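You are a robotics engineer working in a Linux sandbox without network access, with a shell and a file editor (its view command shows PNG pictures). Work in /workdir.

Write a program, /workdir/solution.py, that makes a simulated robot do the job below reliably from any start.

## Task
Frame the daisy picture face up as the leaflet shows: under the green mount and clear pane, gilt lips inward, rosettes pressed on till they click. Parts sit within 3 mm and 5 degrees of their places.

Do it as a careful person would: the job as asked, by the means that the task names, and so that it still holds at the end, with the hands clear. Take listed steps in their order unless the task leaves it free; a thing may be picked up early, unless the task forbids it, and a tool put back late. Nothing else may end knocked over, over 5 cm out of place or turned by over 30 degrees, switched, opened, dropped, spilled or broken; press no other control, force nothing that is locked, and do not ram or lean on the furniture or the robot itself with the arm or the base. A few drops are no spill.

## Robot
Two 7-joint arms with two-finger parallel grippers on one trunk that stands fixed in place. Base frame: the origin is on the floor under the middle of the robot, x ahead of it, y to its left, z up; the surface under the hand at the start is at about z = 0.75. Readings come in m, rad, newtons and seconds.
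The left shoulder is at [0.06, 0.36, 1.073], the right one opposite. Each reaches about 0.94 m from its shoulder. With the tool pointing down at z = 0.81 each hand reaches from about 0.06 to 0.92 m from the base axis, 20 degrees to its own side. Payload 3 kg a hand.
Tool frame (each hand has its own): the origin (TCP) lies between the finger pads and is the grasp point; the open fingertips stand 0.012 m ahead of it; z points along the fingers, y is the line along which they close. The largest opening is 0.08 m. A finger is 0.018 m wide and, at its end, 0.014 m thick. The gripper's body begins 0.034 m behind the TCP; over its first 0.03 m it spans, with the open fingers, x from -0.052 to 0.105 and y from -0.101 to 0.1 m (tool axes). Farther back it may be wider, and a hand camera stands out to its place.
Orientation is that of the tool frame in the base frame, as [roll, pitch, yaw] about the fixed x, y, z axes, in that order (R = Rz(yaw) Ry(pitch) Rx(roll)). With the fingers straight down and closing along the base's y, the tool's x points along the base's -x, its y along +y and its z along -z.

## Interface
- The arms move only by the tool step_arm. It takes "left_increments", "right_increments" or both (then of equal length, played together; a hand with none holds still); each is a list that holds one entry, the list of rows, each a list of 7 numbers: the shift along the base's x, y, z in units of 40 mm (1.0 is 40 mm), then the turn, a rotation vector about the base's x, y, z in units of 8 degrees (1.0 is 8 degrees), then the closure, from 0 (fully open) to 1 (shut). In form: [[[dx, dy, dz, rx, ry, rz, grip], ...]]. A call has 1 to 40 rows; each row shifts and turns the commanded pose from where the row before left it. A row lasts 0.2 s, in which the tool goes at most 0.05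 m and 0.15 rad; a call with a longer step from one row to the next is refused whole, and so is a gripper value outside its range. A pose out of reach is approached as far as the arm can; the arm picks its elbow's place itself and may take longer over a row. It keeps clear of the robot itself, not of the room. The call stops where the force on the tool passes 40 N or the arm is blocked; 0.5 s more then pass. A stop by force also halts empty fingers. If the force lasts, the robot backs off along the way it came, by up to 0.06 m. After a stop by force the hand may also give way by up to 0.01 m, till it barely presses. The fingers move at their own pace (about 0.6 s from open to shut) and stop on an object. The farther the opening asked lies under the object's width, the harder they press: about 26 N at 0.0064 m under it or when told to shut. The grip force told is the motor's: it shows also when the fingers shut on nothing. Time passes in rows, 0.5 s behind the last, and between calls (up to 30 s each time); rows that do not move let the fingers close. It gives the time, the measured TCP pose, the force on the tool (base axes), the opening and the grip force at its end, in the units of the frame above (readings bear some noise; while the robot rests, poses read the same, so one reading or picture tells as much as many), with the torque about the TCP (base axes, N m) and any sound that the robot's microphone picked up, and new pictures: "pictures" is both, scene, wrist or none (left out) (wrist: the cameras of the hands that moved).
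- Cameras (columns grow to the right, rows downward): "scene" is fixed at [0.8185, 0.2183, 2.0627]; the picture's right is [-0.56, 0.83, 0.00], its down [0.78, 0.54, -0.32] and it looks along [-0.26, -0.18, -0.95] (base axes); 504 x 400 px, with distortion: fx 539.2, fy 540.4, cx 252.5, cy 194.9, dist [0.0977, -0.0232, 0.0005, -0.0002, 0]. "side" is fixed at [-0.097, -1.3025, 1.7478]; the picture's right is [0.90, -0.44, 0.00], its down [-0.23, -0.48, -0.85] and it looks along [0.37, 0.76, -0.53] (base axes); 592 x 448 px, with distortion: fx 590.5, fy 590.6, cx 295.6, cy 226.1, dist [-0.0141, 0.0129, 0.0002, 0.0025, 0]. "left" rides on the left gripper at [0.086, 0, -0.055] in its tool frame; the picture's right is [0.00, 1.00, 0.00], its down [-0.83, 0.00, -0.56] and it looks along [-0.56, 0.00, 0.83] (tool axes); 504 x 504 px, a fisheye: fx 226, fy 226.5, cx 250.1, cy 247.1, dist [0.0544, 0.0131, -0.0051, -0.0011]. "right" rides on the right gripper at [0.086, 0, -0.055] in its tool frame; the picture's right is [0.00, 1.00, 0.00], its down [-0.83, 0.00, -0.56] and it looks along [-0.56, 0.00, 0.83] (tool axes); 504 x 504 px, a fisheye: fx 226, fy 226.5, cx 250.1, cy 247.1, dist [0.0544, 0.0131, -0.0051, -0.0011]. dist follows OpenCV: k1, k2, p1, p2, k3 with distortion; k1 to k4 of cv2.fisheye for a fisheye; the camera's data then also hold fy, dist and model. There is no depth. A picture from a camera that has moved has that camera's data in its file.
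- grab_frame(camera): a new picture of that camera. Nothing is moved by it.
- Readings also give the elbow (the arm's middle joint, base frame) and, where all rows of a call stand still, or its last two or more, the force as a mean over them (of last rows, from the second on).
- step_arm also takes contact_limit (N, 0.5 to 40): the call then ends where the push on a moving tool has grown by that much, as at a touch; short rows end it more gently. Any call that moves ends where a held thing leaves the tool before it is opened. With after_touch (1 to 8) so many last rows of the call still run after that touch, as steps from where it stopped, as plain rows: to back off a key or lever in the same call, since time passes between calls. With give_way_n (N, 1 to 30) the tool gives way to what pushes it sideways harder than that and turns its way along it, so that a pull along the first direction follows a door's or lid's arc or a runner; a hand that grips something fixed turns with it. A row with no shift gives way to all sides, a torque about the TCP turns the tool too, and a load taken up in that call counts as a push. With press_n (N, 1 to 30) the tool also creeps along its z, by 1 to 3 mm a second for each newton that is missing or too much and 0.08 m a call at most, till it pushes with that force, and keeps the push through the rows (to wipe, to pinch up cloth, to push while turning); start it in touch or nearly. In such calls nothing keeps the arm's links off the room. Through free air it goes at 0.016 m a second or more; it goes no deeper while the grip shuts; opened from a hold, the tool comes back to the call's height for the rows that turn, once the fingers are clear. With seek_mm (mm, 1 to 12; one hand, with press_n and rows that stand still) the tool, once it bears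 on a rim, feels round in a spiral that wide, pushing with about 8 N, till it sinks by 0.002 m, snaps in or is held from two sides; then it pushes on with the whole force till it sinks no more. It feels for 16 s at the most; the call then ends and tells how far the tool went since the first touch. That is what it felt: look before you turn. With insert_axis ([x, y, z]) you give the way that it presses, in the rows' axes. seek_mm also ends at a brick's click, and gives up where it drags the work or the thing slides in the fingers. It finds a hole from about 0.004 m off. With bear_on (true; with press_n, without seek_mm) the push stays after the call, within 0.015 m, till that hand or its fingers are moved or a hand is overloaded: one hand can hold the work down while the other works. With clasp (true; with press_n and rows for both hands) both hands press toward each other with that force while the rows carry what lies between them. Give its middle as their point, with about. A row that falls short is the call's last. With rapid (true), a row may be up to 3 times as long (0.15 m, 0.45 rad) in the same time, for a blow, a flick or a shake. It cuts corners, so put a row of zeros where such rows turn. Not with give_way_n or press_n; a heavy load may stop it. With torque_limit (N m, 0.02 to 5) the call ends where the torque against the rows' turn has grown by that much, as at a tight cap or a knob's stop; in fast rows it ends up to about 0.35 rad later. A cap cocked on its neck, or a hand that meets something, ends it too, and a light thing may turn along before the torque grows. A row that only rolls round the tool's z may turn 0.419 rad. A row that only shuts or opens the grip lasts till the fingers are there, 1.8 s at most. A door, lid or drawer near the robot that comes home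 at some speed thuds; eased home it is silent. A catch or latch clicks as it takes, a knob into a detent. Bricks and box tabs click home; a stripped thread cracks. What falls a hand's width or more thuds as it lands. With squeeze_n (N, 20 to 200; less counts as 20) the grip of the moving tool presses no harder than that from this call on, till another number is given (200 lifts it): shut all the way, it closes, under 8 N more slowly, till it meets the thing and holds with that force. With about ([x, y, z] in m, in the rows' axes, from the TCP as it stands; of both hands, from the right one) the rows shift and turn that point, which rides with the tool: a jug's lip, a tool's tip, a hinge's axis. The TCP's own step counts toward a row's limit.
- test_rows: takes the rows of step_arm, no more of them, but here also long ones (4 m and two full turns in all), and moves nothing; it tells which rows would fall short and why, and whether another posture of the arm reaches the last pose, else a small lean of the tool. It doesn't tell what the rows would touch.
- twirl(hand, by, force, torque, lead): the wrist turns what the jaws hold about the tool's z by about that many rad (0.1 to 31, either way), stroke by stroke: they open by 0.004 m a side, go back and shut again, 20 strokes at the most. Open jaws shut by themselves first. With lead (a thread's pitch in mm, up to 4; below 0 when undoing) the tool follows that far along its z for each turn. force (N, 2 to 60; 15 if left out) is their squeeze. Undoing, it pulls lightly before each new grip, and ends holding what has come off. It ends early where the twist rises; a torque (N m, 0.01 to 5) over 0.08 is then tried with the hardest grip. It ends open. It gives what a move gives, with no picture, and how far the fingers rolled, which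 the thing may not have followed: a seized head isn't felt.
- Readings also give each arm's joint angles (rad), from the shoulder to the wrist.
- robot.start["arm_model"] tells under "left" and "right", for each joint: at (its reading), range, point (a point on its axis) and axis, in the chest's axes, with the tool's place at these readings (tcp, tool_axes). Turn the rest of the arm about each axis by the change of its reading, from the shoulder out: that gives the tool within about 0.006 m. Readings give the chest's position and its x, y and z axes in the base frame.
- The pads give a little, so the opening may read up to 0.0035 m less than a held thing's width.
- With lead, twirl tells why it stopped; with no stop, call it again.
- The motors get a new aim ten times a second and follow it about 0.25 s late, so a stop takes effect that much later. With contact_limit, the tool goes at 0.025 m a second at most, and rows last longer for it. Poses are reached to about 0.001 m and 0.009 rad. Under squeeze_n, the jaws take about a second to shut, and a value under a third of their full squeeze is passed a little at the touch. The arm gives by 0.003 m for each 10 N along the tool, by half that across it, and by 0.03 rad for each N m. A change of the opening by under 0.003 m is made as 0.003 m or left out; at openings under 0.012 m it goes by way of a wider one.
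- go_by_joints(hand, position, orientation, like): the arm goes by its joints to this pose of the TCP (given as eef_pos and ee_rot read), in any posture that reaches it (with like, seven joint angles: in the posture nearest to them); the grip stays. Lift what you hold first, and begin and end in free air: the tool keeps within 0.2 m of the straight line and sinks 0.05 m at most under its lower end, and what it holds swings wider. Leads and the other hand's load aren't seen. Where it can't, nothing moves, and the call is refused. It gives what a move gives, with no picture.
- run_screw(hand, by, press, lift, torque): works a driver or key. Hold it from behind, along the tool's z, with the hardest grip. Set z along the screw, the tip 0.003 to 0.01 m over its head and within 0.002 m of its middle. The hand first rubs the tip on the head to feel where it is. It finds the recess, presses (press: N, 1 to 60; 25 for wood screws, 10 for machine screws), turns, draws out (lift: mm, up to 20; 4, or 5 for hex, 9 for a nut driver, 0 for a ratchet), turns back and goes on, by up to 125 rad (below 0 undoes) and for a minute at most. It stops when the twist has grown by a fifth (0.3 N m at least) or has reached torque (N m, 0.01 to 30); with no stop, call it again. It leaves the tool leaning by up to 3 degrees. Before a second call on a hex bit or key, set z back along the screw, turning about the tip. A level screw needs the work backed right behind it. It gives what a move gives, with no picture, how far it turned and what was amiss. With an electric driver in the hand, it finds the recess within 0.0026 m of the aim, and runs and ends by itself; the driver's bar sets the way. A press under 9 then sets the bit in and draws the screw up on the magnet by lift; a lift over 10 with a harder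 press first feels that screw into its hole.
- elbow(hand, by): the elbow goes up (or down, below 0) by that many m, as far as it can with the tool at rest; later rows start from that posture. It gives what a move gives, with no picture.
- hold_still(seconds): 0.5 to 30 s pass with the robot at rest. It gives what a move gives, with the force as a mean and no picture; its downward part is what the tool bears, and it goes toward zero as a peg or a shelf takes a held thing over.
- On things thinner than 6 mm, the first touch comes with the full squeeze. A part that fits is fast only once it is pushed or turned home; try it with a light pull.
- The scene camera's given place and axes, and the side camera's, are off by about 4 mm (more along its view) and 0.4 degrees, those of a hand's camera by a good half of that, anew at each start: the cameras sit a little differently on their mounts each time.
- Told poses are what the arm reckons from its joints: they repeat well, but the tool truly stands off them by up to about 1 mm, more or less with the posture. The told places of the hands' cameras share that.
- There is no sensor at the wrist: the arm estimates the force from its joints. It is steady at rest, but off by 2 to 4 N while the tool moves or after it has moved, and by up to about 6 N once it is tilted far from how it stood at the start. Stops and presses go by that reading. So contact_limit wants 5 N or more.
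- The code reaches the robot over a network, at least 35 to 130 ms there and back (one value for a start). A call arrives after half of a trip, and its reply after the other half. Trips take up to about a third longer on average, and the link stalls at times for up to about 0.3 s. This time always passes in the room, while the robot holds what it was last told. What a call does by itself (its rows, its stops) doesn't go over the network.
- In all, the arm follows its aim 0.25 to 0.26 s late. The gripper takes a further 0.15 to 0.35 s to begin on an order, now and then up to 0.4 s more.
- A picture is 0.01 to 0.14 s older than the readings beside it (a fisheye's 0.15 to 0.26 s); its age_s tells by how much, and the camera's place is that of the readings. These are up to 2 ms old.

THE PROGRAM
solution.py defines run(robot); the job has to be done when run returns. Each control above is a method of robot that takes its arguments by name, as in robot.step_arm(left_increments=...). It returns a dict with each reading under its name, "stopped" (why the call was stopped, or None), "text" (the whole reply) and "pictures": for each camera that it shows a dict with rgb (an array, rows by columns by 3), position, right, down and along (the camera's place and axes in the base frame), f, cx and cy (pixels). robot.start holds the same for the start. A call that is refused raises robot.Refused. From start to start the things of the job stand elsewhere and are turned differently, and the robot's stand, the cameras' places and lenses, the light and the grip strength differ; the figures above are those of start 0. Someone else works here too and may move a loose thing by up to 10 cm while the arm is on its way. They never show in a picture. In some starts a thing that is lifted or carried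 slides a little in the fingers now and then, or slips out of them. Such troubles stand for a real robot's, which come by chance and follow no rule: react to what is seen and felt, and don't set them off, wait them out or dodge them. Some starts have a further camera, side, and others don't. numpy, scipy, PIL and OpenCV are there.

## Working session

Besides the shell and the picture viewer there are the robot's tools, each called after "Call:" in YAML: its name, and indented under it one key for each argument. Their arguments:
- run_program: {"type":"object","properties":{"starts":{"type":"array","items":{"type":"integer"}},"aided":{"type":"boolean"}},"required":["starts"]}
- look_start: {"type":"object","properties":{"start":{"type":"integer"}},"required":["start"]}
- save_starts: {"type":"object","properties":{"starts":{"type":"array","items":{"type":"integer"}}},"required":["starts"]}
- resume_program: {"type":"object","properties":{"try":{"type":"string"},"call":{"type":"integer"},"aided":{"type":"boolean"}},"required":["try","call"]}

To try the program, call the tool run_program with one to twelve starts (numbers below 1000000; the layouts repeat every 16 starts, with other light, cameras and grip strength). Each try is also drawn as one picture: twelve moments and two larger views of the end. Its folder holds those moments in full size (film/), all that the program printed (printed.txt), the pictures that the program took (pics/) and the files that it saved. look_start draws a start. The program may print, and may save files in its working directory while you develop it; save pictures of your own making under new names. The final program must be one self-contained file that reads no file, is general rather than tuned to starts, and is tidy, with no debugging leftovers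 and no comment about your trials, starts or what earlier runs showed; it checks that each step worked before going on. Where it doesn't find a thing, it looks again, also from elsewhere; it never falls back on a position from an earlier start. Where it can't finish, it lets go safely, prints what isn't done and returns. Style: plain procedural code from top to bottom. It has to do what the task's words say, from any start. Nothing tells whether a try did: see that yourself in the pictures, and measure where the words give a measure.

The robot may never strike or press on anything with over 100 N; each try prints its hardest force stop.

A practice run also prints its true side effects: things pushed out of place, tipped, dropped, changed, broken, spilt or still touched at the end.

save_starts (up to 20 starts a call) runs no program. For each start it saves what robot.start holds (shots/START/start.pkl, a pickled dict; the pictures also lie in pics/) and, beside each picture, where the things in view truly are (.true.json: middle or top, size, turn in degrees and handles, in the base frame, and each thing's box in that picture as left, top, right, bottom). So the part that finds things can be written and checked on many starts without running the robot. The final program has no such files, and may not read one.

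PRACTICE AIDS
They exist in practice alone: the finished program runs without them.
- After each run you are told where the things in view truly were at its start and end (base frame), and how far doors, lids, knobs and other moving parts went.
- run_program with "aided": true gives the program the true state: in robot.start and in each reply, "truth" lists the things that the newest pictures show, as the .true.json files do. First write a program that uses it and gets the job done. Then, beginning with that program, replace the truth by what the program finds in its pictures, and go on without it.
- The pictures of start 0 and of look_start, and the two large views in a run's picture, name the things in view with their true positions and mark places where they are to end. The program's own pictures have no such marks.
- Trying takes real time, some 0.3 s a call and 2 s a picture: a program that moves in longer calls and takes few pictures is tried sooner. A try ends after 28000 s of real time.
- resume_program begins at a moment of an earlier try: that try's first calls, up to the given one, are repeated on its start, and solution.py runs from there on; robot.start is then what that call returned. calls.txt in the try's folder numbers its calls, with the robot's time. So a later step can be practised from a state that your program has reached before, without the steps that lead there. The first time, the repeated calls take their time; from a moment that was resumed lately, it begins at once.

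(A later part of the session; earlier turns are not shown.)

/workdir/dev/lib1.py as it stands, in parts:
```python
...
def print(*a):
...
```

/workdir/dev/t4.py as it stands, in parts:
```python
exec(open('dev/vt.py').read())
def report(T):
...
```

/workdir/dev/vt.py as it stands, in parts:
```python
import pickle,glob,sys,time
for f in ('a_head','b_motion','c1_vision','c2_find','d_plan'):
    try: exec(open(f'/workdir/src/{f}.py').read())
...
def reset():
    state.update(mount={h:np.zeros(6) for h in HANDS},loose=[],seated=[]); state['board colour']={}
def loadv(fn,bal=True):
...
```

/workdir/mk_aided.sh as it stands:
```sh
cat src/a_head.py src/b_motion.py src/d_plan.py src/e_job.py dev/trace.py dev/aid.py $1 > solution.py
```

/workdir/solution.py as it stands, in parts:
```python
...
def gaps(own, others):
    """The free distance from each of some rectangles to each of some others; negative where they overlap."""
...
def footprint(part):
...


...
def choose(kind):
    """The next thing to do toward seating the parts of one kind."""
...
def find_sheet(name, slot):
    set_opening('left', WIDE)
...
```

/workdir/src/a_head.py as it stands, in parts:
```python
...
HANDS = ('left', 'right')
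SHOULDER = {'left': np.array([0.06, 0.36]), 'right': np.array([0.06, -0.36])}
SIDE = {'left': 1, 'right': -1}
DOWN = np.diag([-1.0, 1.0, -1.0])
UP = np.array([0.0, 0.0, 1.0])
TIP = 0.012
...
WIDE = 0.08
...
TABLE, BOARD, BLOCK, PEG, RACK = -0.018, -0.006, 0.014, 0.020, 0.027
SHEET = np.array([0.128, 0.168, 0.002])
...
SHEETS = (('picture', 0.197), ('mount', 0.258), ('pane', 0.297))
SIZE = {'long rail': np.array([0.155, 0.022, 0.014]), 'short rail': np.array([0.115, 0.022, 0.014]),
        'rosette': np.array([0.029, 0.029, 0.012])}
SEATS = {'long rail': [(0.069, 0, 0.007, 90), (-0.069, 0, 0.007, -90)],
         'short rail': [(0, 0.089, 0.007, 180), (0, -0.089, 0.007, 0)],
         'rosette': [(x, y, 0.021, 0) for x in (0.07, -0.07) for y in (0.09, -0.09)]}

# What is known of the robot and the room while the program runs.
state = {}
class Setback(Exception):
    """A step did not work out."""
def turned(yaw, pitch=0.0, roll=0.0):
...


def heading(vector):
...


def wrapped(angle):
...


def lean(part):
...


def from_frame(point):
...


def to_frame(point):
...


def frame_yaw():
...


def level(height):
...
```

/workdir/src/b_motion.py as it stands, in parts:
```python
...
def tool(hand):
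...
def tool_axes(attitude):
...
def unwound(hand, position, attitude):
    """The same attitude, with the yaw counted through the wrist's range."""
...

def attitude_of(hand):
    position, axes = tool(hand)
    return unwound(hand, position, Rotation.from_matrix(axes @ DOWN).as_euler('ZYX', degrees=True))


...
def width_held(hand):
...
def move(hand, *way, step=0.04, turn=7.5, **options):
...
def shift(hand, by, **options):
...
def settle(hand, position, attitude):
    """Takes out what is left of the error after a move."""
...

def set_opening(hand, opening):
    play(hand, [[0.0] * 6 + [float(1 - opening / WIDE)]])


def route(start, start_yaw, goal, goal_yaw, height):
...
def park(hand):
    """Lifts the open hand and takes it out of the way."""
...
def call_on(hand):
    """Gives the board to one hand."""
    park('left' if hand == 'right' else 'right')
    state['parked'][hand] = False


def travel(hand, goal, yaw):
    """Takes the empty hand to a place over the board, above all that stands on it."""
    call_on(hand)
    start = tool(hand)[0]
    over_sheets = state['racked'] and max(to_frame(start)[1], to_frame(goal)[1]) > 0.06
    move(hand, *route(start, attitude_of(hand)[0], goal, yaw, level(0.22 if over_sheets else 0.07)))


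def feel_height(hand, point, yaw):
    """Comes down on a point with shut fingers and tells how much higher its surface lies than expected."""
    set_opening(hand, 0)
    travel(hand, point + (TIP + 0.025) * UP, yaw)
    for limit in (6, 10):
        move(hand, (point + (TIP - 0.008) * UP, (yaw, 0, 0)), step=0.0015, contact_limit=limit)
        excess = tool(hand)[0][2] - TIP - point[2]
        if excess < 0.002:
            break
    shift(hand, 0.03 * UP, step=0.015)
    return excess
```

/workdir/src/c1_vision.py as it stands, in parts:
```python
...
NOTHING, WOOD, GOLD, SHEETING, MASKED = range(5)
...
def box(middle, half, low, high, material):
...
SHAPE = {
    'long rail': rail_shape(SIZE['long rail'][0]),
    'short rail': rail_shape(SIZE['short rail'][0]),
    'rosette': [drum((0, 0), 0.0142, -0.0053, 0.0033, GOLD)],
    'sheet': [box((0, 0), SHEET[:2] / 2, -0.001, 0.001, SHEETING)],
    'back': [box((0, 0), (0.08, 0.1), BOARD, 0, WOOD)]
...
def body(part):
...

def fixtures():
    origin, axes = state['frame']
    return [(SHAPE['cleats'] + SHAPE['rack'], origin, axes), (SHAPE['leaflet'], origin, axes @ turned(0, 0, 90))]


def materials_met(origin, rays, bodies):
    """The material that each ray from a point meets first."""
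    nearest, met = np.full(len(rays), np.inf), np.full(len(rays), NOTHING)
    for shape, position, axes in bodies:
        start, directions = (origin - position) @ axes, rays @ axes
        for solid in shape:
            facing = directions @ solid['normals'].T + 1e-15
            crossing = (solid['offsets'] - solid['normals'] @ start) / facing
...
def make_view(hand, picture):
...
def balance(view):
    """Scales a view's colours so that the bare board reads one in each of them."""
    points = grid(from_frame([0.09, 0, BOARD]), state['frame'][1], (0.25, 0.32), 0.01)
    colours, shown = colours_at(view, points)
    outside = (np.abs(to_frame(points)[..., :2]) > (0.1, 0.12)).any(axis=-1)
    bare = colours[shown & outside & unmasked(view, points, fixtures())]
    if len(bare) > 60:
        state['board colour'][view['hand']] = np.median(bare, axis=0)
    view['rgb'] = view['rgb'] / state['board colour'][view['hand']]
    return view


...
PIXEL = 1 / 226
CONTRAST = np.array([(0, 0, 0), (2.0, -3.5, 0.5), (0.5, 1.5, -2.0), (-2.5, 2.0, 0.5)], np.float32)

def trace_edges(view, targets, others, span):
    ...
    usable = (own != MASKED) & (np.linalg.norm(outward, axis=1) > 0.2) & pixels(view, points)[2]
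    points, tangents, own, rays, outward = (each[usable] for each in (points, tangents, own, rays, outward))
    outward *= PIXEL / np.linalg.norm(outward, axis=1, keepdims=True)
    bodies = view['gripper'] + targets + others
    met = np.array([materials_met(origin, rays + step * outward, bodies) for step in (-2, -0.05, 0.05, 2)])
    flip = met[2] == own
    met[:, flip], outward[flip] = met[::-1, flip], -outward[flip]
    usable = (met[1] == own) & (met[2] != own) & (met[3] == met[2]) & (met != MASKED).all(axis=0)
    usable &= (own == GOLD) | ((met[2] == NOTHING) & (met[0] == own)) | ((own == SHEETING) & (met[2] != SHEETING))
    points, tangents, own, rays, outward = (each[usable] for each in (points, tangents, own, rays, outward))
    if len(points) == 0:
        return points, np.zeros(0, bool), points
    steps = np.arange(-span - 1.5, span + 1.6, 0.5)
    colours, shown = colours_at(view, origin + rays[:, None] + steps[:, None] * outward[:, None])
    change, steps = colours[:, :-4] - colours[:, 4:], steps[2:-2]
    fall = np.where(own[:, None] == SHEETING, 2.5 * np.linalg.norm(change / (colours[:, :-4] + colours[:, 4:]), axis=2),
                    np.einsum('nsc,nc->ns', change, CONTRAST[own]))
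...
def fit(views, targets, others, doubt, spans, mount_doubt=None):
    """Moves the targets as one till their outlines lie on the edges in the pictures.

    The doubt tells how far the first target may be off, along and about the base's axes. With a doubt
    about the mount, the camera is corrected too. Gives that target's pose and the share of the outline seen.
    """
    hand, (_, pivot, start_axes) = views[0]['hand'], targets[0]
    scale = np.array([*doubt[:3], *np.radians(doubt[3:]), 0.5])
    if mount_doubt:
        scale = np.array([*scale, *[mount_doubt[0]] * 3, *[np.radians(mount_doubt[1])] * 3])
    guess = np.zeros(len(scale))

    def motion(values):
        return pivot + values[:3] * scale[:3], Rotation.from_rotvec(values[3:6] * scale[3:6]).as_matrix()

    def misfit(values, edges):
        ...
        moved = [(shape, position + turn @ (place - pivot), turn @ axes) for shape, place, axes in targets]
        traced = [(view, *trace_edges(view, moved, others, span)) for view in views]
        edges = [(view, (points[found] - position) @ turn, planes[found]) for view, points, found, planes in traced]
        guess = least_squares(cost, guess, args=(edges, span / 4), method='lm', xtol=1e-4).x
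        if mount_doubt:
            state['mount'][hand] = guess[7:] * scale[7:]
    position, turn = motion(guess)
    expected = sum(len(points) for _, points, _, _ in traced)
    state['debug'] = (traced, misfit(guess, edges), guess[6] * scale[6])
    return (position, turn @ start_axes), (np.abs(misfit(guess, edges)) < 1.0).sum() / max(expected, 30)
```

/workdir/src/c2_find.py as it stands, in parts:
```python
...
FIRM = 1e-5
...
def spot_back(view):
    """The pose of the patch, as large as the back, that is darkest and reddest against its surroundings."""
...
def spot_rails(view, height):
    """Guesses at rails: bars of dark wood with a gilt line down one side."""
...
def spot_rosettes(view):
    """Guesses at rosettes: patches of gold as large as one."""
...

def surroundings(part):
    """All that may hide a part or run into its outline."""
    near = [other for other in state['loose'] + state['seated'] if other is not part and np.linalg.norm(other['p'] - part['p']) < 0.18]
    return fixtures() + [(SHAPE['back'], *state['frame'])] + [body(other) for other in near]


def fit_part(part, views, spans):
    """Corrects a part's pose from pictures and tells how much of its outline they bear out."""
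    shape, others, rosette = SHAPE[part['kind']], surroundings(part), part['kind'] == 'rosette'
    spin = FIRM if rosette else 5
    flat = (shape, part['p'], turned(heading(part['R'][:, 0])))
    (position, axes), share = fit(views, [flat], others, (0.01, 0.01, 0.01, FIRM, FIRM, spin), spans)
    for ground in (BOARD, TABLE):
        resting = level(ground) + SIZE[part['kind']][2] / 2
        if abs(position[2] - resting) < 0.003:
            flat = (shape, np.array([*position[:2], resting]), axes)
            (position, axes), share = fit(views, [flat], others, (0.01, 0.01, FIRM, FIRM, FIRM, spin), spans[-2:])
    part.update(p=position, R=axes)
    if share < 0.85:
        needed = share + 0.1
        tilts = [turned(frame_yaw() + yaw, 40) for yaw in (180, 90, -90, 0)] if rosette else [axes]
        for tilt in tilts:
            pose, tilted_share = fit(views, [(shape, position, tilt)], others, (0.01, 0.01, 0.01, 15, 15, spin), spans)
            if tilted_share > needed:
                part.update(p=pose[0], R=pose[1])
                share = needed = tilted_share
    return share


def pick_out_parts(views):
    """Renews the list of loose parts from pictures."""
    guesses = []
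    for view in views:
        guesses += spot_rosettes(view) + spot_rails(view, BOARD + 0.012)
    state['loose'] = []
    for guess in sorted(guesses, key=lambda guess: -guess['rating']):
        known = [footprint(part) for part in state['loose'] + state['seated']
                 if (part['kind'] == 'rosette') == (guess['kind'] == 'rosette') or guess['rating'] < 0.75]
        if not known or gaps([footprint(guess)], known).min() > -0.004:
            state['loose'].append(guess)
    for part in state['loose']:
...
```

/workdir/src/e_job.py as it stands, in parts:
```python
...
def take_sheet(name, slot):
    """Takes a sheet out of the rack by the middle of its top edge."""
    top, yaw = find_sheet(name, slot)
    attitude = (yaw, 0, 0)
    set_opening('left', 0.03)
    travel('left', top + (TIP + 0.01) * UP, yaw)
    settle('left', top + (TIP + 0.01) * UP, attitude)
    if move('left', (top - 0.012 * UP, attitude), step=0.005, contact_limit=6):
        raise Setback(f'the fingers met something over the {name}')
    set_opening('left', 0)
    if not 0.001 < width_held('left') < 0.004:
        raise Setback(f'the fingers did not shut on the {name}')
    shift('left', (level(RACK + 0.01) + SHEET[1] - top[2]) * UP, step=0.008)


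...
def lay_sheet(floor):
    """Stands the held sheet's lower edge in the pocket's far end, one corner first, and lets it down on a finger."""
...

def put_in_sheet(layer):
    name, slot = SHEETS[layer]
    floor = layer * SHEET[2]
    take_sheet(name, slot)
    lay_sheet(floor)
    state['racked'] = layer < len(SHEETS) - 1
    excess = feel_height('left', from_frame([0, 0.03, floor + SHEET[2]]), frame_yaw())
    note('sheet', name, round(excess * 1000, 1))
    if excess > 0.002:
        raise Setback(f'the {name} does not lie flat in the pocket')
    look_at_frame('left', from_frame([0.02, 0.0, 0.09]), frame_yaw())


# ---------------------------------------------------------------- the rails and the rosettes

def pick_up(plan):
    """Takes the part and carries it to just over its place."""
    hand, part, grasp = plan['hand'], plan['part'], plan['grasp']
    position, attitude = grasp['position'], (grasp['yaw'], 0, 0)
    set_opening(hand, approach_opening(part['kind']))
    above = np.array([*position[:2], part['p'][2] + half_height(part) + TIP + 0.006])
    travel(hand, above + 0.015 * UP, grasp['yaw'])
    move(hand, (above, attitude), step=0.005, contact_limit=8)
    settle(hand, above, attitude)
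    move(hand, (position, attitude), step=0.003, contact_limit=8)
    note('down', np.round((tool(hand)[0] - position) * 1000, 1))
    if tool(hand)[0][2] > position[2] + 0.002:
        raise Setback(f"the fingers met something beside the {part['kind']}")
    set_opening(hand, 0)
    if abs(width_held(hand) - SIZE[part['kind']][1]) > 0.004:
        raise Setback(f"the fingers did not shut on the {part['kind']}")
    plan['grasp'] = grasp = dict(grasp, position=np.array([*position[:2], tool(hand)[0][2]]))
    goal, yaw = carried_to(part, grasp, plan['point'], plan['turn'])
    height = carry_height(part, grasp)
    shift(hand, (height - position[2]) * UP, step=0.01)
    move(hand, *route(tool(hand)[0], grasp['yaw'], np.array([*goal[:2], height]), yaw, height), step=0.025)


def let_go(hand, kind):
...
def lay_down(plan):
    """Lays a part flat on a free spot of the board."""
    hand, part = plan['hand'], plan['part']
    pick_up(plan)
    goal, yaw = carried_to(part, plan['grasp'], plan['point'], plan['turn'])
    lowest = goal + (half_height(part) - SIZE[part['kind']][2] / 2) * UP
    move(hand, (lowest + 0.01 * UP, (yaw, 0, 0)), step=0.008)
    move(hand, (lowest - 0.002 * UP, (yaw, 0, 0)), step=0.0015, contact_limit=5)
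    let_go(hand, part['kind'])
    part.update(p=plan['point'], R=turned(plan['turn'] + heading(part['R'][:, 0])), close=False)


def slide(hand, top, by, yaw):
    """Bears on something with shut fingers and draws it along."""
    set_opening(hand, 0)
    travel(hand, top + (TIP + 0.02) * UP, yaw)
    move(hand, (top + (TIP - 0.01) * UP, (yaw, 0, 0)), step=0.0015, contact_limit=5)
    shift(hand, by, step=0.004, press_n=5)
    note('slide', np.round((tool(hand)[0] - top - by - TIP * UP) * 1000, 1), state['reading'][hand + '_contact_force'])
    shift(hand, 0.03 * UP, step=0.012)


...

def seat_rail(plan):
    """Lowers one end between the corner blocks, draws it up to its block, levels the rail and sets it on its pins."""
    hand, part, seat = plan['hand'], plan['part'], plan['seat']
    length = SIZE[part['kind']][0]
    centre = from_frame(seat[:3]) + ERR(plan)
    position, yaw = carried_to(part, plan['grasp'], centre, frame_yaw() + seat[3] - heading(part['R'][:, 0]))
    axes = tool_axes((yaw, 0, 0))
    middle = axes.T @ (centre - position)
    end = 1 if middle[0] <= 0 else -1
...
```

View /workdir/pics/m1.png

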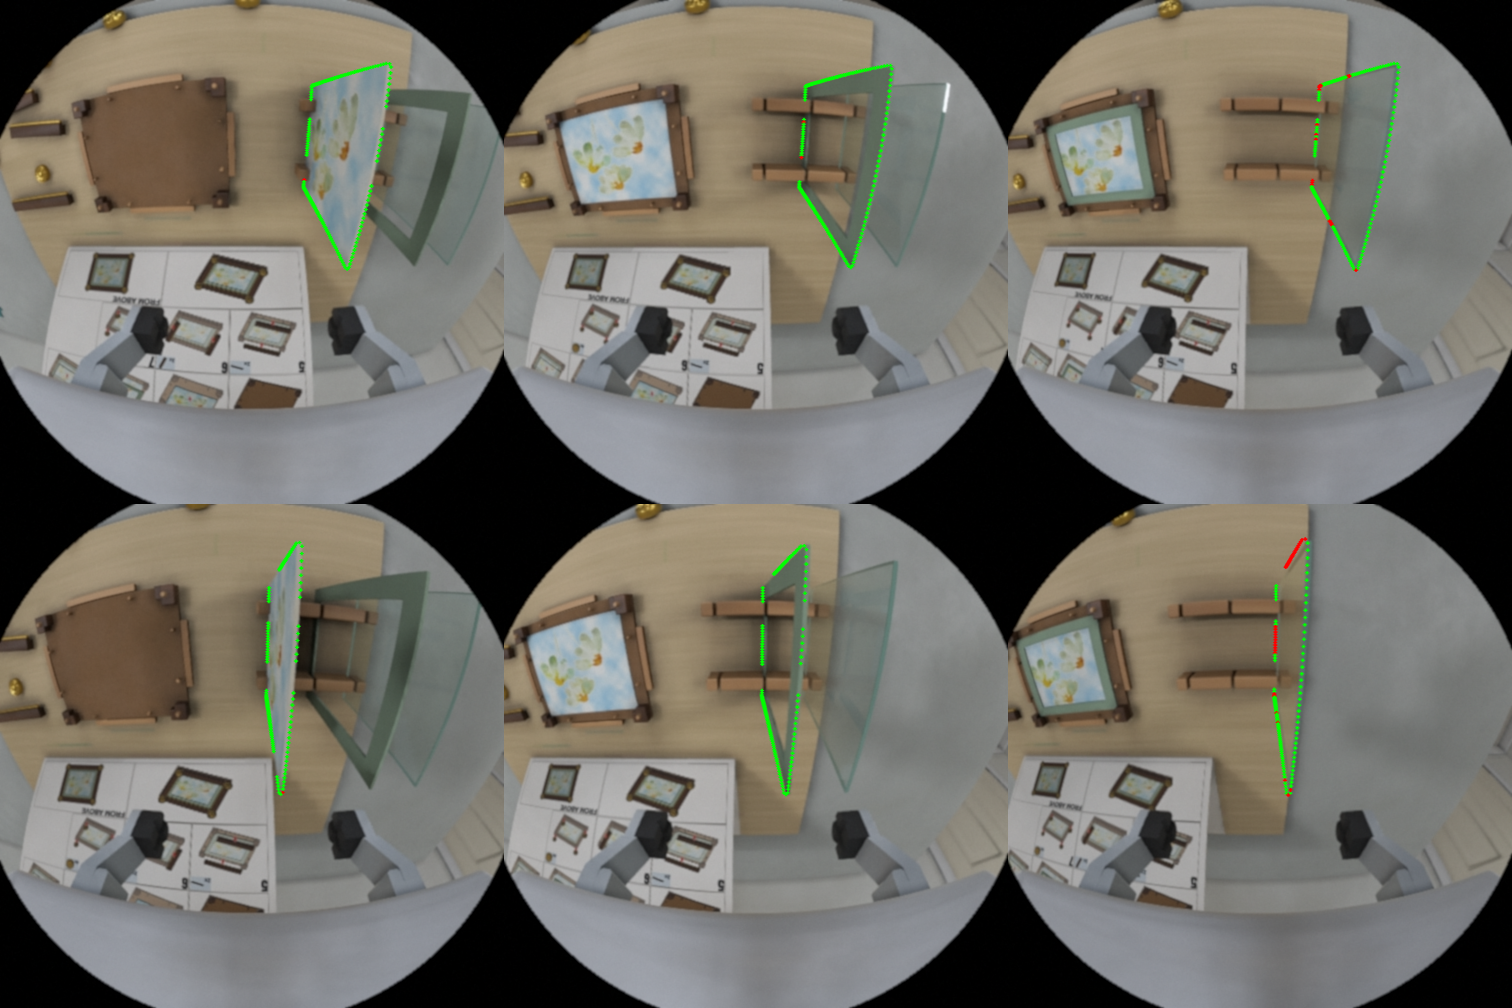

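```bash
cd /workdir && python3 - <<'E'
s=open('src/c1_vision.py').read()
s=s.replace("""    The doubt tells how far the first target may be off, along and about the base's axes. With a doubt""","""    The doubt tells how far the first target may be off, along and about its own axes. With a doubt""")
s=s.replace("""        return pivot + values[:3] * scale[:3], Rotation.from_rotvec(values[3:6] * scale[3:6]).as_matrix()""",
"""        shift, spin = (values[:6] * scale[:6]).reshape(2, 3) @ start_axes.T
        return pivot + shift, Rotation.from_rotvec(spin).as_matrix()""")
s=s.replace("""    usable &= (own == GOLD) | ((met[2] == NOTHING) & (met[0] == own)) | ((own == SHEETING) & (met[2] != SHEETING))""",
"""    usable &= (own != WOOD) | ((met[2] != GOLD) & (met[0] == WOOD))""")
s=s.replace("""CONTRAST = np.array([(0, 0, 0), (2.0, -3.5, 0.5), (0.5, 1.5, -2.0), (-2.5, 2.0, 0.5)], np.float32)""",
"""CONTRAST = np.array([(0, 0, 0), (2.0, -3.5, 0.5), (0.5, 1.5, -2.0), (0, 0, 0)], np.float32)""")
s=s.replace("""    state['debug'] = (traced, misfit(guess, edges), guess[6] * scale[6])
""","""    state['debug'] = (traced, misfit(guess, edges), guess[6] * scale[6])  # DEV
""")
s=s.replace('''def fixtures():
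    origin, axes = state['frame']
    return [(SHAPE['cleats'] + SHAPE['rack'], origin, axes), (SHAPE['leaflet'], origin, axes @ turned(0, 0, 90))]
''','''def fixtures():
    origin, axes = state['frame']
    return [(SHAPE['cleats'] + SHAPE['rack'], origin, axes), (SHAPE['leaflet'], origin, axes @ turned(0, 0, 90))]


def back():
    return SHAPE['back'], *state['frame']


def laid_sheets():
    return [(SHAPE['sheet'], from_frame([0, 0, (layer + 0.5) * SHEET[2]]), state['frame'][1]) for layer in range(state['laid'])]
''')
open('src/c1_vision.py','w').write(s)

s=open('src/c2_find.py').read()
s=s[:s.index("def surroundings(part):")]+'''def surroundings(part):
    """All that may hide a part or run into its outline."""
    near = [other for other in state['loose'] + state['seated'] if other is not part and np.linalg.norm(other['p'] - part['p']) < 0.18]
    return fixtures() + [back()] + laid_sheets() + [body(other) for other in near]


def fit_part(part, views, spans):
    """Corrects a part's pose from pictures and tells how much of its outline they bear out."""
    shape, others, rosette = SHAPE[part['kind']], surroundings(part), part['kind'] == 'rosette'
    spin = FIRM if rosette else 5
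    flat = (shape, part['p'], turned(heading(part['R'][:, 0])))
    (position, axes), share = fit(views, [flat], others, (0.01, 0.01, 0.01, FIRM, FIRM, spin), spans)
    for ground in (BOARD, TABLE):
        resting = level(ground) + SIZE[part['kind']][2] / 2
        if abs(position[2] - resting) < 0.003:
            flat = (shape, np.array([*position[:2], resting]), axes)
            (position, axes), share = fit(views, [flat], others, (0.01, 0.01, FIRM, FIRM, FIRM, spin), spans[-2:])
    part.update(p=position, R=axes)
    if share < 0.85:
        needed = share + 0.1
        tilts = [turned(frame_yaw() + yaw, 40) for yaw in (180, 90, -90, 0)] if rosette else [axes]
        for tilt in tilts:
            pose, tilted_share = fit(views, [(shape, position, tilt)], others, (0.01, 0.01, 0.01, 15, 15, spin), spans)
            if tilted_share > needed:
                part.update(p=pose[0], R=pose[1])
                share = needed = tilted_share
    return share


def sunken(part):
    """Whether a part would have to lie inside the frame's plate or the table."""
    x, y, z = to_frame(part['p'])
    return z - SIZE[part['kind']][2] / 2 < (0 if abs(x) < 0.08 and abs(y) < 0.1 else TABLE) - 0.005


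def taken_for(guess, part):
    """Whether a guess only repeats a part that is known already."""
    if gaps([footprint(guess)], [footprint(part)]).min() > -0.004:
        return False
    rosettes = (guess['kind'] == 'rosette') + (part['kind'] == 'rosette')
    return rosettes == 2 or guess['rating'] < 0.7 or (rosettes == 0 and abs(guess['R'][:, 0] @ part['R'][:, 0]) > 0.95)


def pick_out_parts(views):
    """Renews the list of loose parts from pictures."""
    guesses = []
    for view in views:
        guesses += spot_rosettes(view) + spot_rails(view, BOARD + 0.012)
    state['loose'] = []
    for guess in sorted(guesses, key=lambda guess: -guess['rating']):
        if not any(taken_for(guess, part) for part in state['loose'] + state['seated']):
            state['loose'].append(dict(guess, seen_by=set()))
    for part in state['loose']:
        part['share'] = fit_part(part, views, (10, 5, 2.5, 2))
    likely = sorted((part for part in state['loose'] if part['share'] > 0.5 and not sunken(part)), key=lambda part: -part['share'])
    state['loose'] = [part for kind in SEATS for part in [part for part in likely if part['kind'] == kind][:len(state['free'][kind])]]
'''
open('src/c2_find.py','w').write(s)

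open('src/c3_look.py','w').write('''

# ---------------------------------------------------------------- looking

LOOKOUTS = ((0.52, 0.06, 1.04), (0.42, 0.16, 1.08), (0.62, -0.04, 1.08))
ROUNDS = (
    (('left', -0.04, 0.27, 0), ('left', -0.04, 0.05, -60), ('right', -0.04, -0.1, 0), ('right', -0.04, -0.32, 0), ('right', 0, -0.2, 90)),
    (('right', -0.06, -0.42, 45), ('right', -0.12, -0.12, 120), ('right', 0.02, 0.02, 0),
     ('left', -0.12, 0.08, -120), ('left', 0.02, 0.2, -90), ('left', -0.06, 0.42, -45)))


def snap(hand):
    state['reading'] = state['robot'].hold_still(seconds=0.5)
    return make_view(hand, state['robot'].grab_frame(camera=hand)['pictures'][hand])


def look_from(hand, point, yaw):
    """A picture from as near to a place as the hand gets with ease."""
    outward = point[:2] - SHOULDER[hand]
    distance = np.linalg.norm(outward)
    travel(hand, np.array([*(SHOULDER[hand] + outward * np.clip(distance, 0.36, 0.77) / distance), point[2]]), yaw)
    return balance(snap(hand))


def find_frame(hand):
    """Finds the frame's back, feels how high its plate lies and corrects the hand's camera on its outline."""
    call_on(hand)
    state['mount'][hand] = np.zeros(6)
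    for x, y, z in LOOKOUTS:
        move(hand, (np.array([x, y * SIDE[hand], z]), (0, 0, 0), WIDE))
        view = snap(hand)
        state['frame'] = spot_back(view)
        state['frame'], share = fit([balance(view)], [back()], fixtures(), (0.01, 0.01, 0.005, FIRM, FIRM, 4), (8, 4, 2))
        if share > 0.7:
            break
    else:
        raise Setback("the frame's back is not to be seen")
    yaws = frame_yaw() + SIDE[hand] * np.array([20, -70, -160])
    views = [look_from(hand, from_frame([0, 0, 0.085]) + 0.035 * turned(yaw)[:, 0], yaw) for yaw in yaws]
    plate = from_frame([0, 0, feel_height(hand, from_frame([0, 0, 0]), yaws[-1], 0.015)])
    pose, share = fit(views, [(SHAPE['back'], plate, state['frame'][1])], fixtures(),
                      (0.01, 0.01, FIRM, FIRM, FIRM, 3), (14, 7, 3, 2), (0.004, 0.5))
    if share < 0.6:
        raise Setback("the frame's back does not show clearly")
    state['frame'] = state['frames'][hand] = pose


def follow_frame(view, others):
    """Keeps the frame's pose true to a picture, as the board may have been nudged."""
    targets = [back()] + [body(part) for part in state['seated']]
    pose, share = fit([view], targets, fixtures() + laid_sheets() + others, (0.002, 0.002, 0.0003, FIRM, FIRM, 0.7), (6, 3, 2))
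    if share > 0.4:
        state['frame'] = state['frames'][view['hand']] = pose
    return share > 0.4


def find_racked_sheet(slot):
    """The middle of the top edge of the sheet that stands in a slot, or None."""
    set_opening('left', WIDE)
    upright = state['frame'][1] @ turned(0, 0, 90)
    for x, y, z in ((0.04, -0.07, 0.225), (0.0, -0.1, 0.2), (-0.04, -0.06, 0.24)):
        view = look_from('left', from_frame([x, slot + y, z]), frame_yaw())
        for off in (0, 0.015, -0.015, 0.03, -0.03):
            sheet = (SHAPE['sheet'], from_frame([off - 0.01, slot, SHEET[1] / 2 - 0.001]), upright)
            (middle, axes), share = fit([view], [sheet], fixtures(), (0.01, FIRM, 0.002, 2, FIRM, FIRM), (12, 6, 3, 2))
            if share > 0.65:
                return middle + axes[:, 1] * SHEET[1] / 2
    return None


def survey():
    """Looks over the board till all the loose parts are found, from further places if need be."""
    views = []
    for places in ROUNDS:
        for hand, x, y, yaw in places:
            call_on(hand)
            set_opening(hand, WIDE)
            views.append(look_from(hand, from_frame([x, y, 0.17]), frame_yaw() + yaw))
        pick_out_parts(views)
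        if len(state['loose']) == sum(len(seats) for seats in state['free'].values()):
            break
    state['surveyed'] = True


def look_at_part(hand, part, grasp):
    """Measures a part from close by, just before it is taken."""
    call_on(hand)
    set_opening(hand, 0.06)
    across = turned(grasp['yaw'])[:, 1]
    aside = -0.05 * np.sign(across @ (part['p'] - state['frame'][0])) * across
    views = [look_from(hand, grasp['position'] + offset, grasp['yaw']) for offset in (aside + 0.09 * UP, 0.05 * UP)]
    part['share'] = fit_part(part, views, (10, 5, 2.5, 2))
    if part['share'] < 0.55 or sunken(part):
        raise Setback(f"the {part['kind']} is not where it was seen")
    part['seen_by'].add(hand)


def look_at_held(plan):
    """Measures the frame and the part that hangs over it in one picture; gives the part's pose in the tool's axes."""
    hand, part, grasp = plan['hand'], plan['part'], plan['grasp']
    view, (position, axes) = balance(snap(hand)), tool(hand)
    turn = axes @ tool_axes((grasp['yaw'], 0, 0)).T
    middle, own = position + turn @ (part['p'] - grasp['position']), turn @ part['R']
    if part['kind'] == 'rosette':
        own, doubt = axes @ DOWN, (0.0005, 0.001, 0.003, FIRM, FIRM, FIRM)
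    else:
        doubt = (0.001, 0.001, 0.003, FIRM, 1.5, 0.7)
    pose, share = fit([view], [(SHAPE[part['kind']], middle, own)], surroundings(part), doubt, (10, 5, 2.5, 2))
    if share < 0.4:
        raise Setback(f"the {part['kind']} does not show in the fingers")
    half = SIZE[part['kind']] / 2 + 0.001
    loose = [body(other) for other in state['loose'] if other is not part]
    follow_frame(view, loose + [([box((0, 0), half[:2], -half[2], half[2], MASKED)], *pose)])
    return axes.T @ (pose[0] - position), axes.T @ pose[1]
''')

s=open('src/b_motion.py').read()
s=s.replace('''def attitude_of(hand):
    position, axes = tool(hand)
    return unwound(hand, position, Rotation.from_matrix(axes @ DOWN).as_euler('ZYX', degrees=True))
''','''def attitude_from(axes):
    return Rotation.from_matrix(axes @ DOWN).as_euler('ZYX', degrees=True)


def attitude_of(hand):
    position, axes = tool(hand)
    return unwound(hand, position, attitude_from(axes))
''')
s=s.replace('''def set_opening(hand, opening):
    play(hand, [[0.0] * 6 + [float(1 - opening / WIDE)]])
''','''def set_opening(hand, opening):
    if abs(opening - state['opening'][hand]) > 1e-6:
        play(hand, [[0.0] * 6 + [float(np.clip(1 - opening / WIDE, 0, 1))]])
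''')
s=s.replace('''    state['parked'][hand] = False


def travel''','''    state['parked'][hand] = False
    state['frame'] = state['frames'].get(hand, state['frame'])


def travel''')
s=s.replace("over_sheets = state['racked'] and max","over_sheets = state['laid'] < len(SHEETS) and max")
s=s[:s.index("def feel_height")]+'''def feel_height(hand, point, yaw, doubt=0.002):
    """Comes down on a point with shut fingers and tells how much higher its surface lies than expected."""
    set_opening(hand, 0)
    travel(hand, point + (TIP + 0.025) * UP, yaw)
    for limit in (6, 10):
        move(hand, (point + (TIP - 0.006 - doubt) * UP, (yaw, 0, 0)), step=0.0015, contact_limit=limit)
        excess = tool(hand)[0][2] - TIP - point[2]
        if excess < doubt:
            break
    shift(hand, 0.03 * UP, step=0.015)
    return excess
'''
open('src/b_motion.py','w').write(s)

s=open('src/e_job.py').read()
s=s.replace('''    top, yaw = find_sheet(name, slot)
    attitude = (yaw, 0, 0)
''','''    top, yaw = find_racked_sheet(slot), frame_yaw()
    if top is None:
        raise Setback(f'the {name} is not in the rack')
    attitude = (yaw, 0, 0)
''')
s=s[:s.index("def put_in_sheet")]+'''def put_in_sheet():
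    name, slot = SHEETS[state['laid']]
    floor = state['laid'] * SHEET[2]
    call_on('left')
    take_sheet(name, slot)
    lay_sheet(floor)
    for x, y in ((0.052, -0.02), (-0.052, 0.02)):
        if abs(feel_height('left', from_frame([x, y, floor + SHEET[2]]), frame_yaw())) > 0.0014:
            raise Setback(f'the {name} does not lie flat in the pocket')
    state['laid'] += 1
    set_opening('left', WIDE)
    follow_frame(look_from('left', from_frame([0.02, 0, 0.09]), frame_yaw()), [])


'''+s[s.index("# ---------------------------------------------------------------- the rails and the rosettes"):]
s=s.replace("    note('down', np.round((tool(hand)[0] - position) * 1000, 1))\n","")
s=s.replace("""    note('slide', np.round((tool(hand)[0] - top - by - TIP * UP) * 1000, 1), state['reading'][hand + '_contact_force'])\n""","")
s=s.replace("close=False)","seen_by=set())")
s=s[:s.index("def seat_rail")]+'''def hand_for(held, point, axes):
    """The hand's pose that brings what it holds to a pose."""
    hand_axes = axes @ held[1].T
    return point - hand_axes @ held[0], attitude_from(hand_axes)


def seat_rail(plan, held):
    """Lowers one end between the corner blocks, draws it up to its block, levels the rail and sets it on its pins."""
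    hand, kind, seat = plan['hand'], plan['part']['kind'], plan['seat']
    length = SIZE[kind][0]
    centre, axes = from_frame(seat[:3]), turned(frame_yaw() + seat[3])
    end = 1 if held[1][:, 0] @ held[0] <= 0 else -1
    heel = np.array([end * length / 2, 0, -0.007])

    def pose(gap, height, raised=0.0, aside=0.0):
        tilted = axes @ turned(0, end * np.degrees(raised / length))
        return hand_for(held, centre + axes @ (heel + [end * (0.0005 - gap), aside, height]) - tilted @ heel, tilted)

    move(hand, pose(0.0045, PEG + 0.004, 0.013), step=0.005, turn=3)
    settle(hand, *pose(0.0045, PEG + 0.004, 0.013))
    move(hand, pose(0.0045, BLOCK - 0.003, 0.013), step=0.002, contact_limit=7)
    move(hand, pose(-0.0015, BLOCK - 0.003, 0.013), pose(-0.0015, BLOCK - 0.003), pose(0.0005, BLOCK - 0.004), step=0.0015, turn=1)
    lowest = max(0.0, 3 * SHEET[2] + 0.0005 - (pose(0.0005, 0)[0][2] - TIP - level(0)))
    goal, attitude = pose(0.0005, lowest)
    move(hand, (goal, attitude), step=0.001, contact_limit=7)
    let_go(hand, kind)
    if abs(feel_height(hand, from_frame([*seat[:2], BLOCK]), attitude[0])) > 0.002:
        raise Setback(f'the {kind} does not sit on its pins')


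def seat_rosette(plan, held):
    """Sets the rosette on its peg and presses it till it clicks."""
    hand, seat = plan['hand'], plan['seat']
    attitude = (attitude_of(hand)[0], 0, 0)
    position = from_frame(seat[:3]) - tool_axes(attitude) @ held[0]
    state['clicked'] = False
    move(hand, (position + 0.012 * UP, attitude), step=0.005)
    settle(hand, position + 0.012 * UP, attitude)
    move(hand, (position - 0.002 * UP, attitude), step=0.001, contact_limit=6)
    if not state['clicked']:
        play(hand, [[0.0] * 6 + [1.0]] * 5, press_n=28, seek_mm=4)
    let_go(hand, 'rosette')
    excess = feel_height(hand, from_frame([*seat[:2], RACK]), attitude[0])
    if abs(excess) > 0.002 or not state['clicked']:
        raise Setback('the rosette did not click on')


def put_on(plan):
    part = plan['part']
    pick_up(plan)
    (seat_rosette if part['kind'] == 'rosette' else seat_rail)(plan, look_at_held(plan))
    part.update(p=from_frame(plan['seat'][:3]), R=turned(frame_yaw() + plan['seat'][3]))
    state['free'][part['kind']].remove(plan['seat'])
    state['loose'] = [other for other in state['loose'] if other is not part]
    state['seated'].append(part)


def fit_next(kind):
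    """Takes one step toward seating the parts of one kind."""
    plan = choose(kind)
    if plan['hand'] in plan['part']['seen_by']:
        plan['action'](plan)
    else:
        look_at_part(plan['hand'], plan['part'], plan['grasp'])


# ---------------------------------------------------------------- the job

def withdraw():
    """Sets down whatever is still held, lets go and takes the hands away."""
    for hand in HANDS:
        if state['parked'][hand]:
            continue
        try:
            if state['opening'][hand] == 0 and width_held(hand) > 0.001:
                shift(hand, (level(TABLE) + TIP - tool(hand)[0][2]) * UP, step=0.004, contact_limit=5)
                set_opening(hand, width_held(hand) + 0.008)
            park(hand)
        except (Setback, state['robot'].Refused) as setback:
            print('While withdrawing:', setback)


def still_to_do():
    sheets = [name for name, _ in SHEETS[state['laid']:]]
    return sheets + [kind for kind, seats in state['free'].items() for _ in seats]


def next_step():
    if 'right' not in state['frames']:
        find_frame('right')
    elif 'left' not in state['frames']:
        find_frame('left')
    elif state['laid'] < len(SHEETS):
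        put_in_sheet()
    elif not state['surveyed']:
        survey()
    else:
        fit_next(still_to_do()[0])


def run(robot):
    state.update(robot=robot, reading=robot.start, opening=dict.fromkeys(HANDS, WIDE), parked=dict.fromkeys(HANDS, False),
                 clicked=False, mount={}, board_colour={}, frame=None, frames={}, laid=0, surveyed=False,
                 loose=[], seated=[], free={kind: list(seats) for kind, seats in SEATS.items()})
    setbacks = 0
    for _ in range(MOST_STEPS):
        if not still_to_do() or setbacks > MOST_SETBACKS:
            break
        try:
            next_step()
        except (Setback, robot.Refused) as setback:
            print('Setback:', setback)
            setbacks += 1
            state['surveyed'] = False
            withdraw()
    withdraw()
    print('Not put in place: ' + ', '.join(still_to_do()) if still_to_do() else 'The picture is framed.')
'''
open('src/e_job.py','w').write(s)
s=open('src/a_head.py').read()
s=s.replace("# What is known of the robot","MOST_STEPS, MOST_SETBACKS = 90, 5\n\n# What is known of the robot")
open('src/a_head.py','w').write(s)
s=open('src/c1_vision.py').read().replace("state['board colour']","state['board_colour']")
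open('src/c1_vision.py','w').write(s)
s=open('dev/vt.py').read()
s=s.replace("'c2_find','d_plan'","'c2_find','c3_look','d_plan'").replace("state['board colour']={}","state.update(board_colour={},frames={},laid=0,free={k:list(v) for k,v in SEATS.items()})")
open('dev/vt.py','w').write(s)
E
cat > dev/trace.py <<'E'


# ---- development only
import pickle, sys, copy
LOG = []
def note(*a):
    LOG.append('%6.1f ' % state['reading']['clock'] + ' '.join(str(x) for x in a)); open('log.txt', 'w').write('\n'.join(LOG)+'\n')
def mm(x): return np.round(np.asarray(x)*1000, 1).tolist()
def caller(skip=('look_from', 'wrapper', 'snap', 'shift', 'move')):
    f = sys._getframe(2)
    while f.f_code.co_name in skip or f.f_code.co_name.startswith(('<', 'after_')): f = f.f_back
    return f.f_code.co_name
def desc(p): return '%s %s yaw %.0f lean %.0f sh %.2f' % (p['kind'], mm(to_frame(p['p'])), heading(p['R'][:, 0]), lean(p), p.get('share', 0))
def wrap(name, before=None, after=None):
    inner = globals()[name]
    def wrapper(*a, **k):
        if before: before(*a, **k)
        try: r = inner(*a, **k)
        except Exception as e:
            if not getattr(e, 'noted', 0): e.noted = 1; note('RAISE', name, repr(e)[:200])
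            raise
        if after: after(r, *a, **k)
        return r
    globals()[name] = wrapper
_play = play
def play(hand, rows, **options):
    try: return _play(hand, rows, **options)
    finally:
        r = state['reading']
        extra = [l[:110] for l in r['text'].split('\n') if not any(l.startswith(k) for k in ('clock', 'stops so', 'left_', 'right_', 'chest', 'left joints', 'right joints')) and 'as much as was asked' not in l]
        if extra: note('   TEXT', caller(), extra)
NPIC = [0]
def snap(hand):
    state['reading'] = state['robot'].hold_still(seconds=0.5)
    r = state['robot'].grab_frame(camera=hand)
    keep = {k: copy.deepcopy(v) for k, v in state.items() if k not in ('robot', 'reading', 'debug')}
    pickle.dump(dict(pic=r['pictures'][hand], hand=hand, reading={k: v for k, v in state['reading'].items() if k not in ('pictures', 'truth')}, truth=r.get('truth'), state=keep), open('%03d_%s.pkl' % (NPIC[0], caller()), 'wb')); NPIC[0] += 1
    return make_view(hand, r['pictures'][hand])
def after_move(r, hand, *way, **k):
    if 'contact_limit' in k and caller() != 'feel_height': note('   touch' if r else '   free', caller(), mm(tool(hand)[0]-way[-1][0]), state['reading'][hand+'_contact_force'])
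wrap('move', after=after_move)
wrap('feel_height', after=lambda r, *a: note('  felt', mm(r)))
wrap('find_frame', after=lambda r, h: note('frame', h, mm(state['frame'][0]), '%.2f' % frame_yaw(), mm(state['mount'][h][:3])))
wrap('follow_frame', before=lambda *a: globals().update(F0=state['frame']), after=lambda r, *a: note('  follow', r, mm(state['frame'][0]-F0[0]), '%.2f' % frame_yaw(), len(state['debug'][1])))
wrap('find_racked_sheet', after=lambda r, s: note('racked', r is not None and mm(to_frame(r))))
wrap('survey', after=lambda r: note('survey', *['\n         '+desc(p) for p in state['loose']]))
wrap('look_at_part', after=lambda r, h, p, g: note('close', h, desc(p)))
wrap('look_at_held', after=lambda r, pl: note('  held', mm(r[0]), 'vs plan', mm(r[0]-tool_axes((pl['grasp']['yaw'], 0, 0)).T@(pl['part']['p']-pl['grasp']['position'])), np.round(Rotation.from_matrix(DOWN@r[1]).as_euler('ZYX', degrees=True), 1)))
for _n in ('put_on', 'lay_down', 'drag'):
    wrap(_n, before=lambda pl, _n=_n: note('PLAN', _n, pl['hand'], pl['part']['kind'], pl.get('seat'), mm(pl['grasp']['position']-pl['part']['p']), round(pl['grasp']['yaw']), round(wrapped(pl['turn']))))
wrap('next_step')
wrap('run', after=lambda r, robot: note('END', still_to_do()))
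E
cat > mk.sh <<'E'
# mk.sh [extra.py]: development build with logging; mk.sh final: the plain build
if [ "$1" = final ]; then cat src/[a-e]*.py | grep -v '# DEV' > solution.py; else cat src/[a-e]*.py dev/trace.py $1 > solution.py; fi
python3 -m pyflakes solution.py 2>/dev/null; python3 -c "import ast;ast.parse(open('solution.py').read())"
E
sh mk.sh; ls src; python3 dev/t4.py | grep -v find; python3 dev/t5.py | cut -c1-220 | head -30
```

```text
a_head.py
b_motion.py
c1_vision.py
c2_find.py
c3_look.py
d_plan.py
e_job.py
 runs/010_start0 8 5.3 s
 runs/010_start12 8 4.7 s
 runs/011_start1 8 5.1 s
 runs/011_start11 8 4.7 s
 runs/011_start4 8 4.7 s
runs/010_start0
   r long  share 0.97 [ 0. -0.  0.] lean 0/0 bias 0.16 | Traceback (most recent call last):
  File "/workdir/dev/t5.py", line 24, in <module>
    (o,R),sh=fit_frame(v,[([box((0,0),sz[:2],-sz[2]-0.003,sz[2],MASKED)],hp,hR)]); n=len(state['debug'][1])
             ^^^^^^^^^
NameError: name 'fit_frame' is not defined. Did you mean: 'find_frame'?
```

Call:
run_program:
  starts: [2,3,5]
  aided: true

```text
start 2: the program ran to its end; ended at 1109 s after 626 calls; force stops 0; side effects: none; picture: runs/012_start2/film.png
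truly, at the start (base frame, m): frame back middle [0.625, 0.07, 0.775], turned -90.0 degrees; finished daisy picture middle [0.615, 0.269, 0.851], turned 90.0 degrees; window mount middle [0.615, 0.324, 0.851], turned -90.0 degrees; acrylic pane middle [0.615, 0.369, 0.851], turned 90.0 degrees; long frame rail middle [0.758, -0.207, 0.769], turned 10.0 degrees; long frame rail middle [0.625, -0.165, 0.769], turned -90.0 degrees; short frame rail middle [0.57, -0.165, 0.769], turned -90.0 degrees; short frame rail middle [0.499, -0.224, 0.769], turned -69.0 degrees; corner rosette middle [0.496, 0.241, 0.768], turned 113.0 degrees; corner rosette middle [0.495, -0.019, 0.768], turned -104.0 degrees; corner rosette middle [0.464, 0.048, 0.768], turned 47.0 degrees; corner rosette middle [0.676, -0.108, 0.768], turned 127.0 degrees; framing drawing board middle [0.715, 0.07, 0.773], turned -90.0 degrees; leaflet middle [0.872, 0.07, 0.895], turned -90.0 degrees
truly, at the end (base frame, m): frame back middle [0.625, 0.07, 0.775], turned -91.0 degrees; finished daisy picture middle [0.624, 0.069, 0.769], turned -91.0 degrees; window mount middle [0.624, 0.069, 0.771], turned -91.0 degrees; acrylic pane middle [0.625, 0.07, 0.773], turned -91.0 degrees; long frame rail middle [0.556, 0.07, 0.775], turned 89.0 degrees; long frame rail middle [0.694, 0.069, 0.775], turned -91.0 degrees; short frame rail middle [0.624, -0.019, 0.775], turned 179.0 degrees; short frame rail middle [0.626, 0.159, 0.775], turned -1.0 degrees; corner rosette middle [0.504, 0.148, 0.777], turned 15.0 degrees; corner rosette middle [0.554, -0.019, 0.789], turned -105.0 degrees; corner rosette middle [0.527, 0.156, 0.776], turned 109.0 degrees; corner rosette middle [0.693, -0.02, 0.789], turned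 122.0 degrees
truly, parts that move: teal gift box left front ear turns from 90 (shut) to 0 (open) degrees: 0 at the start, 0 to 0 on the way, 0 at the end
Setback: the part slipped out of the fingers
Setback: the rosette did not click on
Setback: the rosette did not click on
Setback: there is no way to take a rosette
Setback: the fingers did not shut on the rosette
Setback: the fingers met something beside the rosette
Not put in place: rosette, rosette

start 3: the program ran to its end; ended at 683 s after 416 calls; force stops 0; side effects: none; picture: runs/012_start3/film.png
truly, at the start (base frame, m): frame back middle [0.525, 0.07, 0.775], turned -90.0 degrees; finished daisy picture middle [0.515, 0.268, 0.851], turned 90.0 degrees; window mount middle [0.515, 0.324, 0.851], turned -90.0 degrees; acrylic pane middle [0.515, 0.368, 0.851], turned 90.0 degrees; long frame rail middle [0.628, -0.239, 0.769], turned 20.0 degrees; long frame rail middle [0.525, -0.165, 0.769], turned -90.0 degrees; short frame rail middle [0.457, -0.152, 0.769], turned -124.0 degrees; short frame rail middle [0.361, -0.208, 0.769], turned 107.0 degrees; corner rosette middle [0.396, 0.233, 0.768], turned 26.0 degrees; corner rosette middle [0.384, -0.022, 0.768], turned -180.0 degrees; corner rosette middle [0.464, -0.067, 0.768], turned 86.0 degrees; corner rosette middle [0.347, -0.114, 0.763], turned -151.0 degrees; leaflet middle [0.772, 0.07, 0.895], turned -90.0 degrees; framing drawing board middle [0.615, 0.07, 0.773], turned -90.0 degrees
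truly, at the end (base frame, m): frame back middle [0.525, 0.07, 0.775], turned -90.0 degrees; finished daisy picture middle [0.525, 0.069, 0.769], turned -90.0 degrees; window mount middle [0.525, 0.069, 0.771], turned -90.0 degrees; acrylic pane middle [0.526, 0.069, 0.773], turned -90.0 degrees; long frame rail middle [0.457, 0.07, 0.775], turned 90.0 degrees; long frame rail middle [0.594, 0.07, 0.775], turned -90.0 degrees; short frame rail middle [0.526, -0.019, 0.775], turned -180.0 degrees; short frame rail middle [0.525, 0.159, 0.775], turned 0.0 degrees; corner rosette middle [0.456, 0.159, 0.789], turned 26.0 degrees; corner rosette middle [0.595, -0.019, 0.789], turned -164.0 degrees; corner rosette middle [0.456, -0.02, 0.789], turned 70.0 degrees; corner rosette middle [0.595, 0.16, 0.789], turned -121.0 degrees; daisy card set middle [0.64, -0.607, 0.759], turned -93.0 degrees; teal gift box left front ear middle [0.659, -0.71, 0.751], turned to 0.0 degrees (shut 90.0, open 0.0); red paint tin middle [0.74, -0.607, 0.76], turned -87.0 degrees
truly, parts that move: teal gift box left front ear turns from 90 (shut) to 0 (open) degrees: 0 at the start, 0 to 0 on the way, 0 at the end
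The picture is framed.

start 5: the program ran to its end; ended at 770 s after 467 calls; force stops 0; side effects: none; picture: runs/012_start5/film.png
truly, at the start (base frame, m): frame back middle [0.625, -0.08, 0.775], turned -90.0 degrees; finished daisy picture middle [0.615, 0.119, 0.851], turned 90.0 degrees; window mount middle [0.615, 0.174, 0.851], turned -90.0 degrees; acrylic pane middle [0.615, 0.219, 0.851], turned 90.0 degrees; long frame rail middle [0.693, -0.289, 0.769], turned -104.0 degrees; long frame rail middle [0.628, -0.387, 0.769], turned -83.0 degrees; short frame rail middle [0.568, -0.394, 0.769], turned 100.0 degrees; short frame rail middle [0.496, -0.359, 0.769], turned -116.0 degrees; corner rosette middle [0.649, 0.28, 0.756], turned 25.0 degrees; corner rosette middle [0.449, -0.2, 0.765], turned -2.0 degrees; corner rosette middle [0.512, -0.192, 0.768], turned 90.0 degrees; corner rosette middle [0.557, -0.25, 0.768], turned 162.0 degrees; framing drawing board middle [0.715, -0.08, 0.773], turned -90.0 degrees; leaflet middle [0.872, -0.08, 0.895], turned -90.0 degrees
truly, at the end (base frame, m): frame back middle [0.624, -0.079, 0.775], turned -89.0 degrees; finished daisy picture middle [0.624, -0.08, 0.769], turned -89.0 degrees; window mount middle [0.624, -0.08, 0.771], turned -89.0 degrees; acrylic pane middle [0.624, -0.08, 0.773], turned -89.0 degrees; long frame rail middle [0.555, -0.08, 0.775], turned 91.0 degrees; long frame rail middle [0.693, -0.078, 0.775], turned -89.0 degrees; short frame rail middle [0.625, -0.168, 0.775], turned -179.0 degrees; short frame rail middle [0.623, 0.01, 0.775], turned 1.0 degrees; corner rosette middle [0.693, 0.011, 0.789], turned -5.0 degrees; corner rosette middle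 [0.554, 0.01, 0.789], turned 14.0 degrees; corner rosette middle [0.556, -0.169, 0.789], turned 90.0 degrees; corner rosette middle [0.695, -0.168, 0.789], turned 162.0 degrees
Setback: the long rail is not where it was seen
The picture is framed.
```

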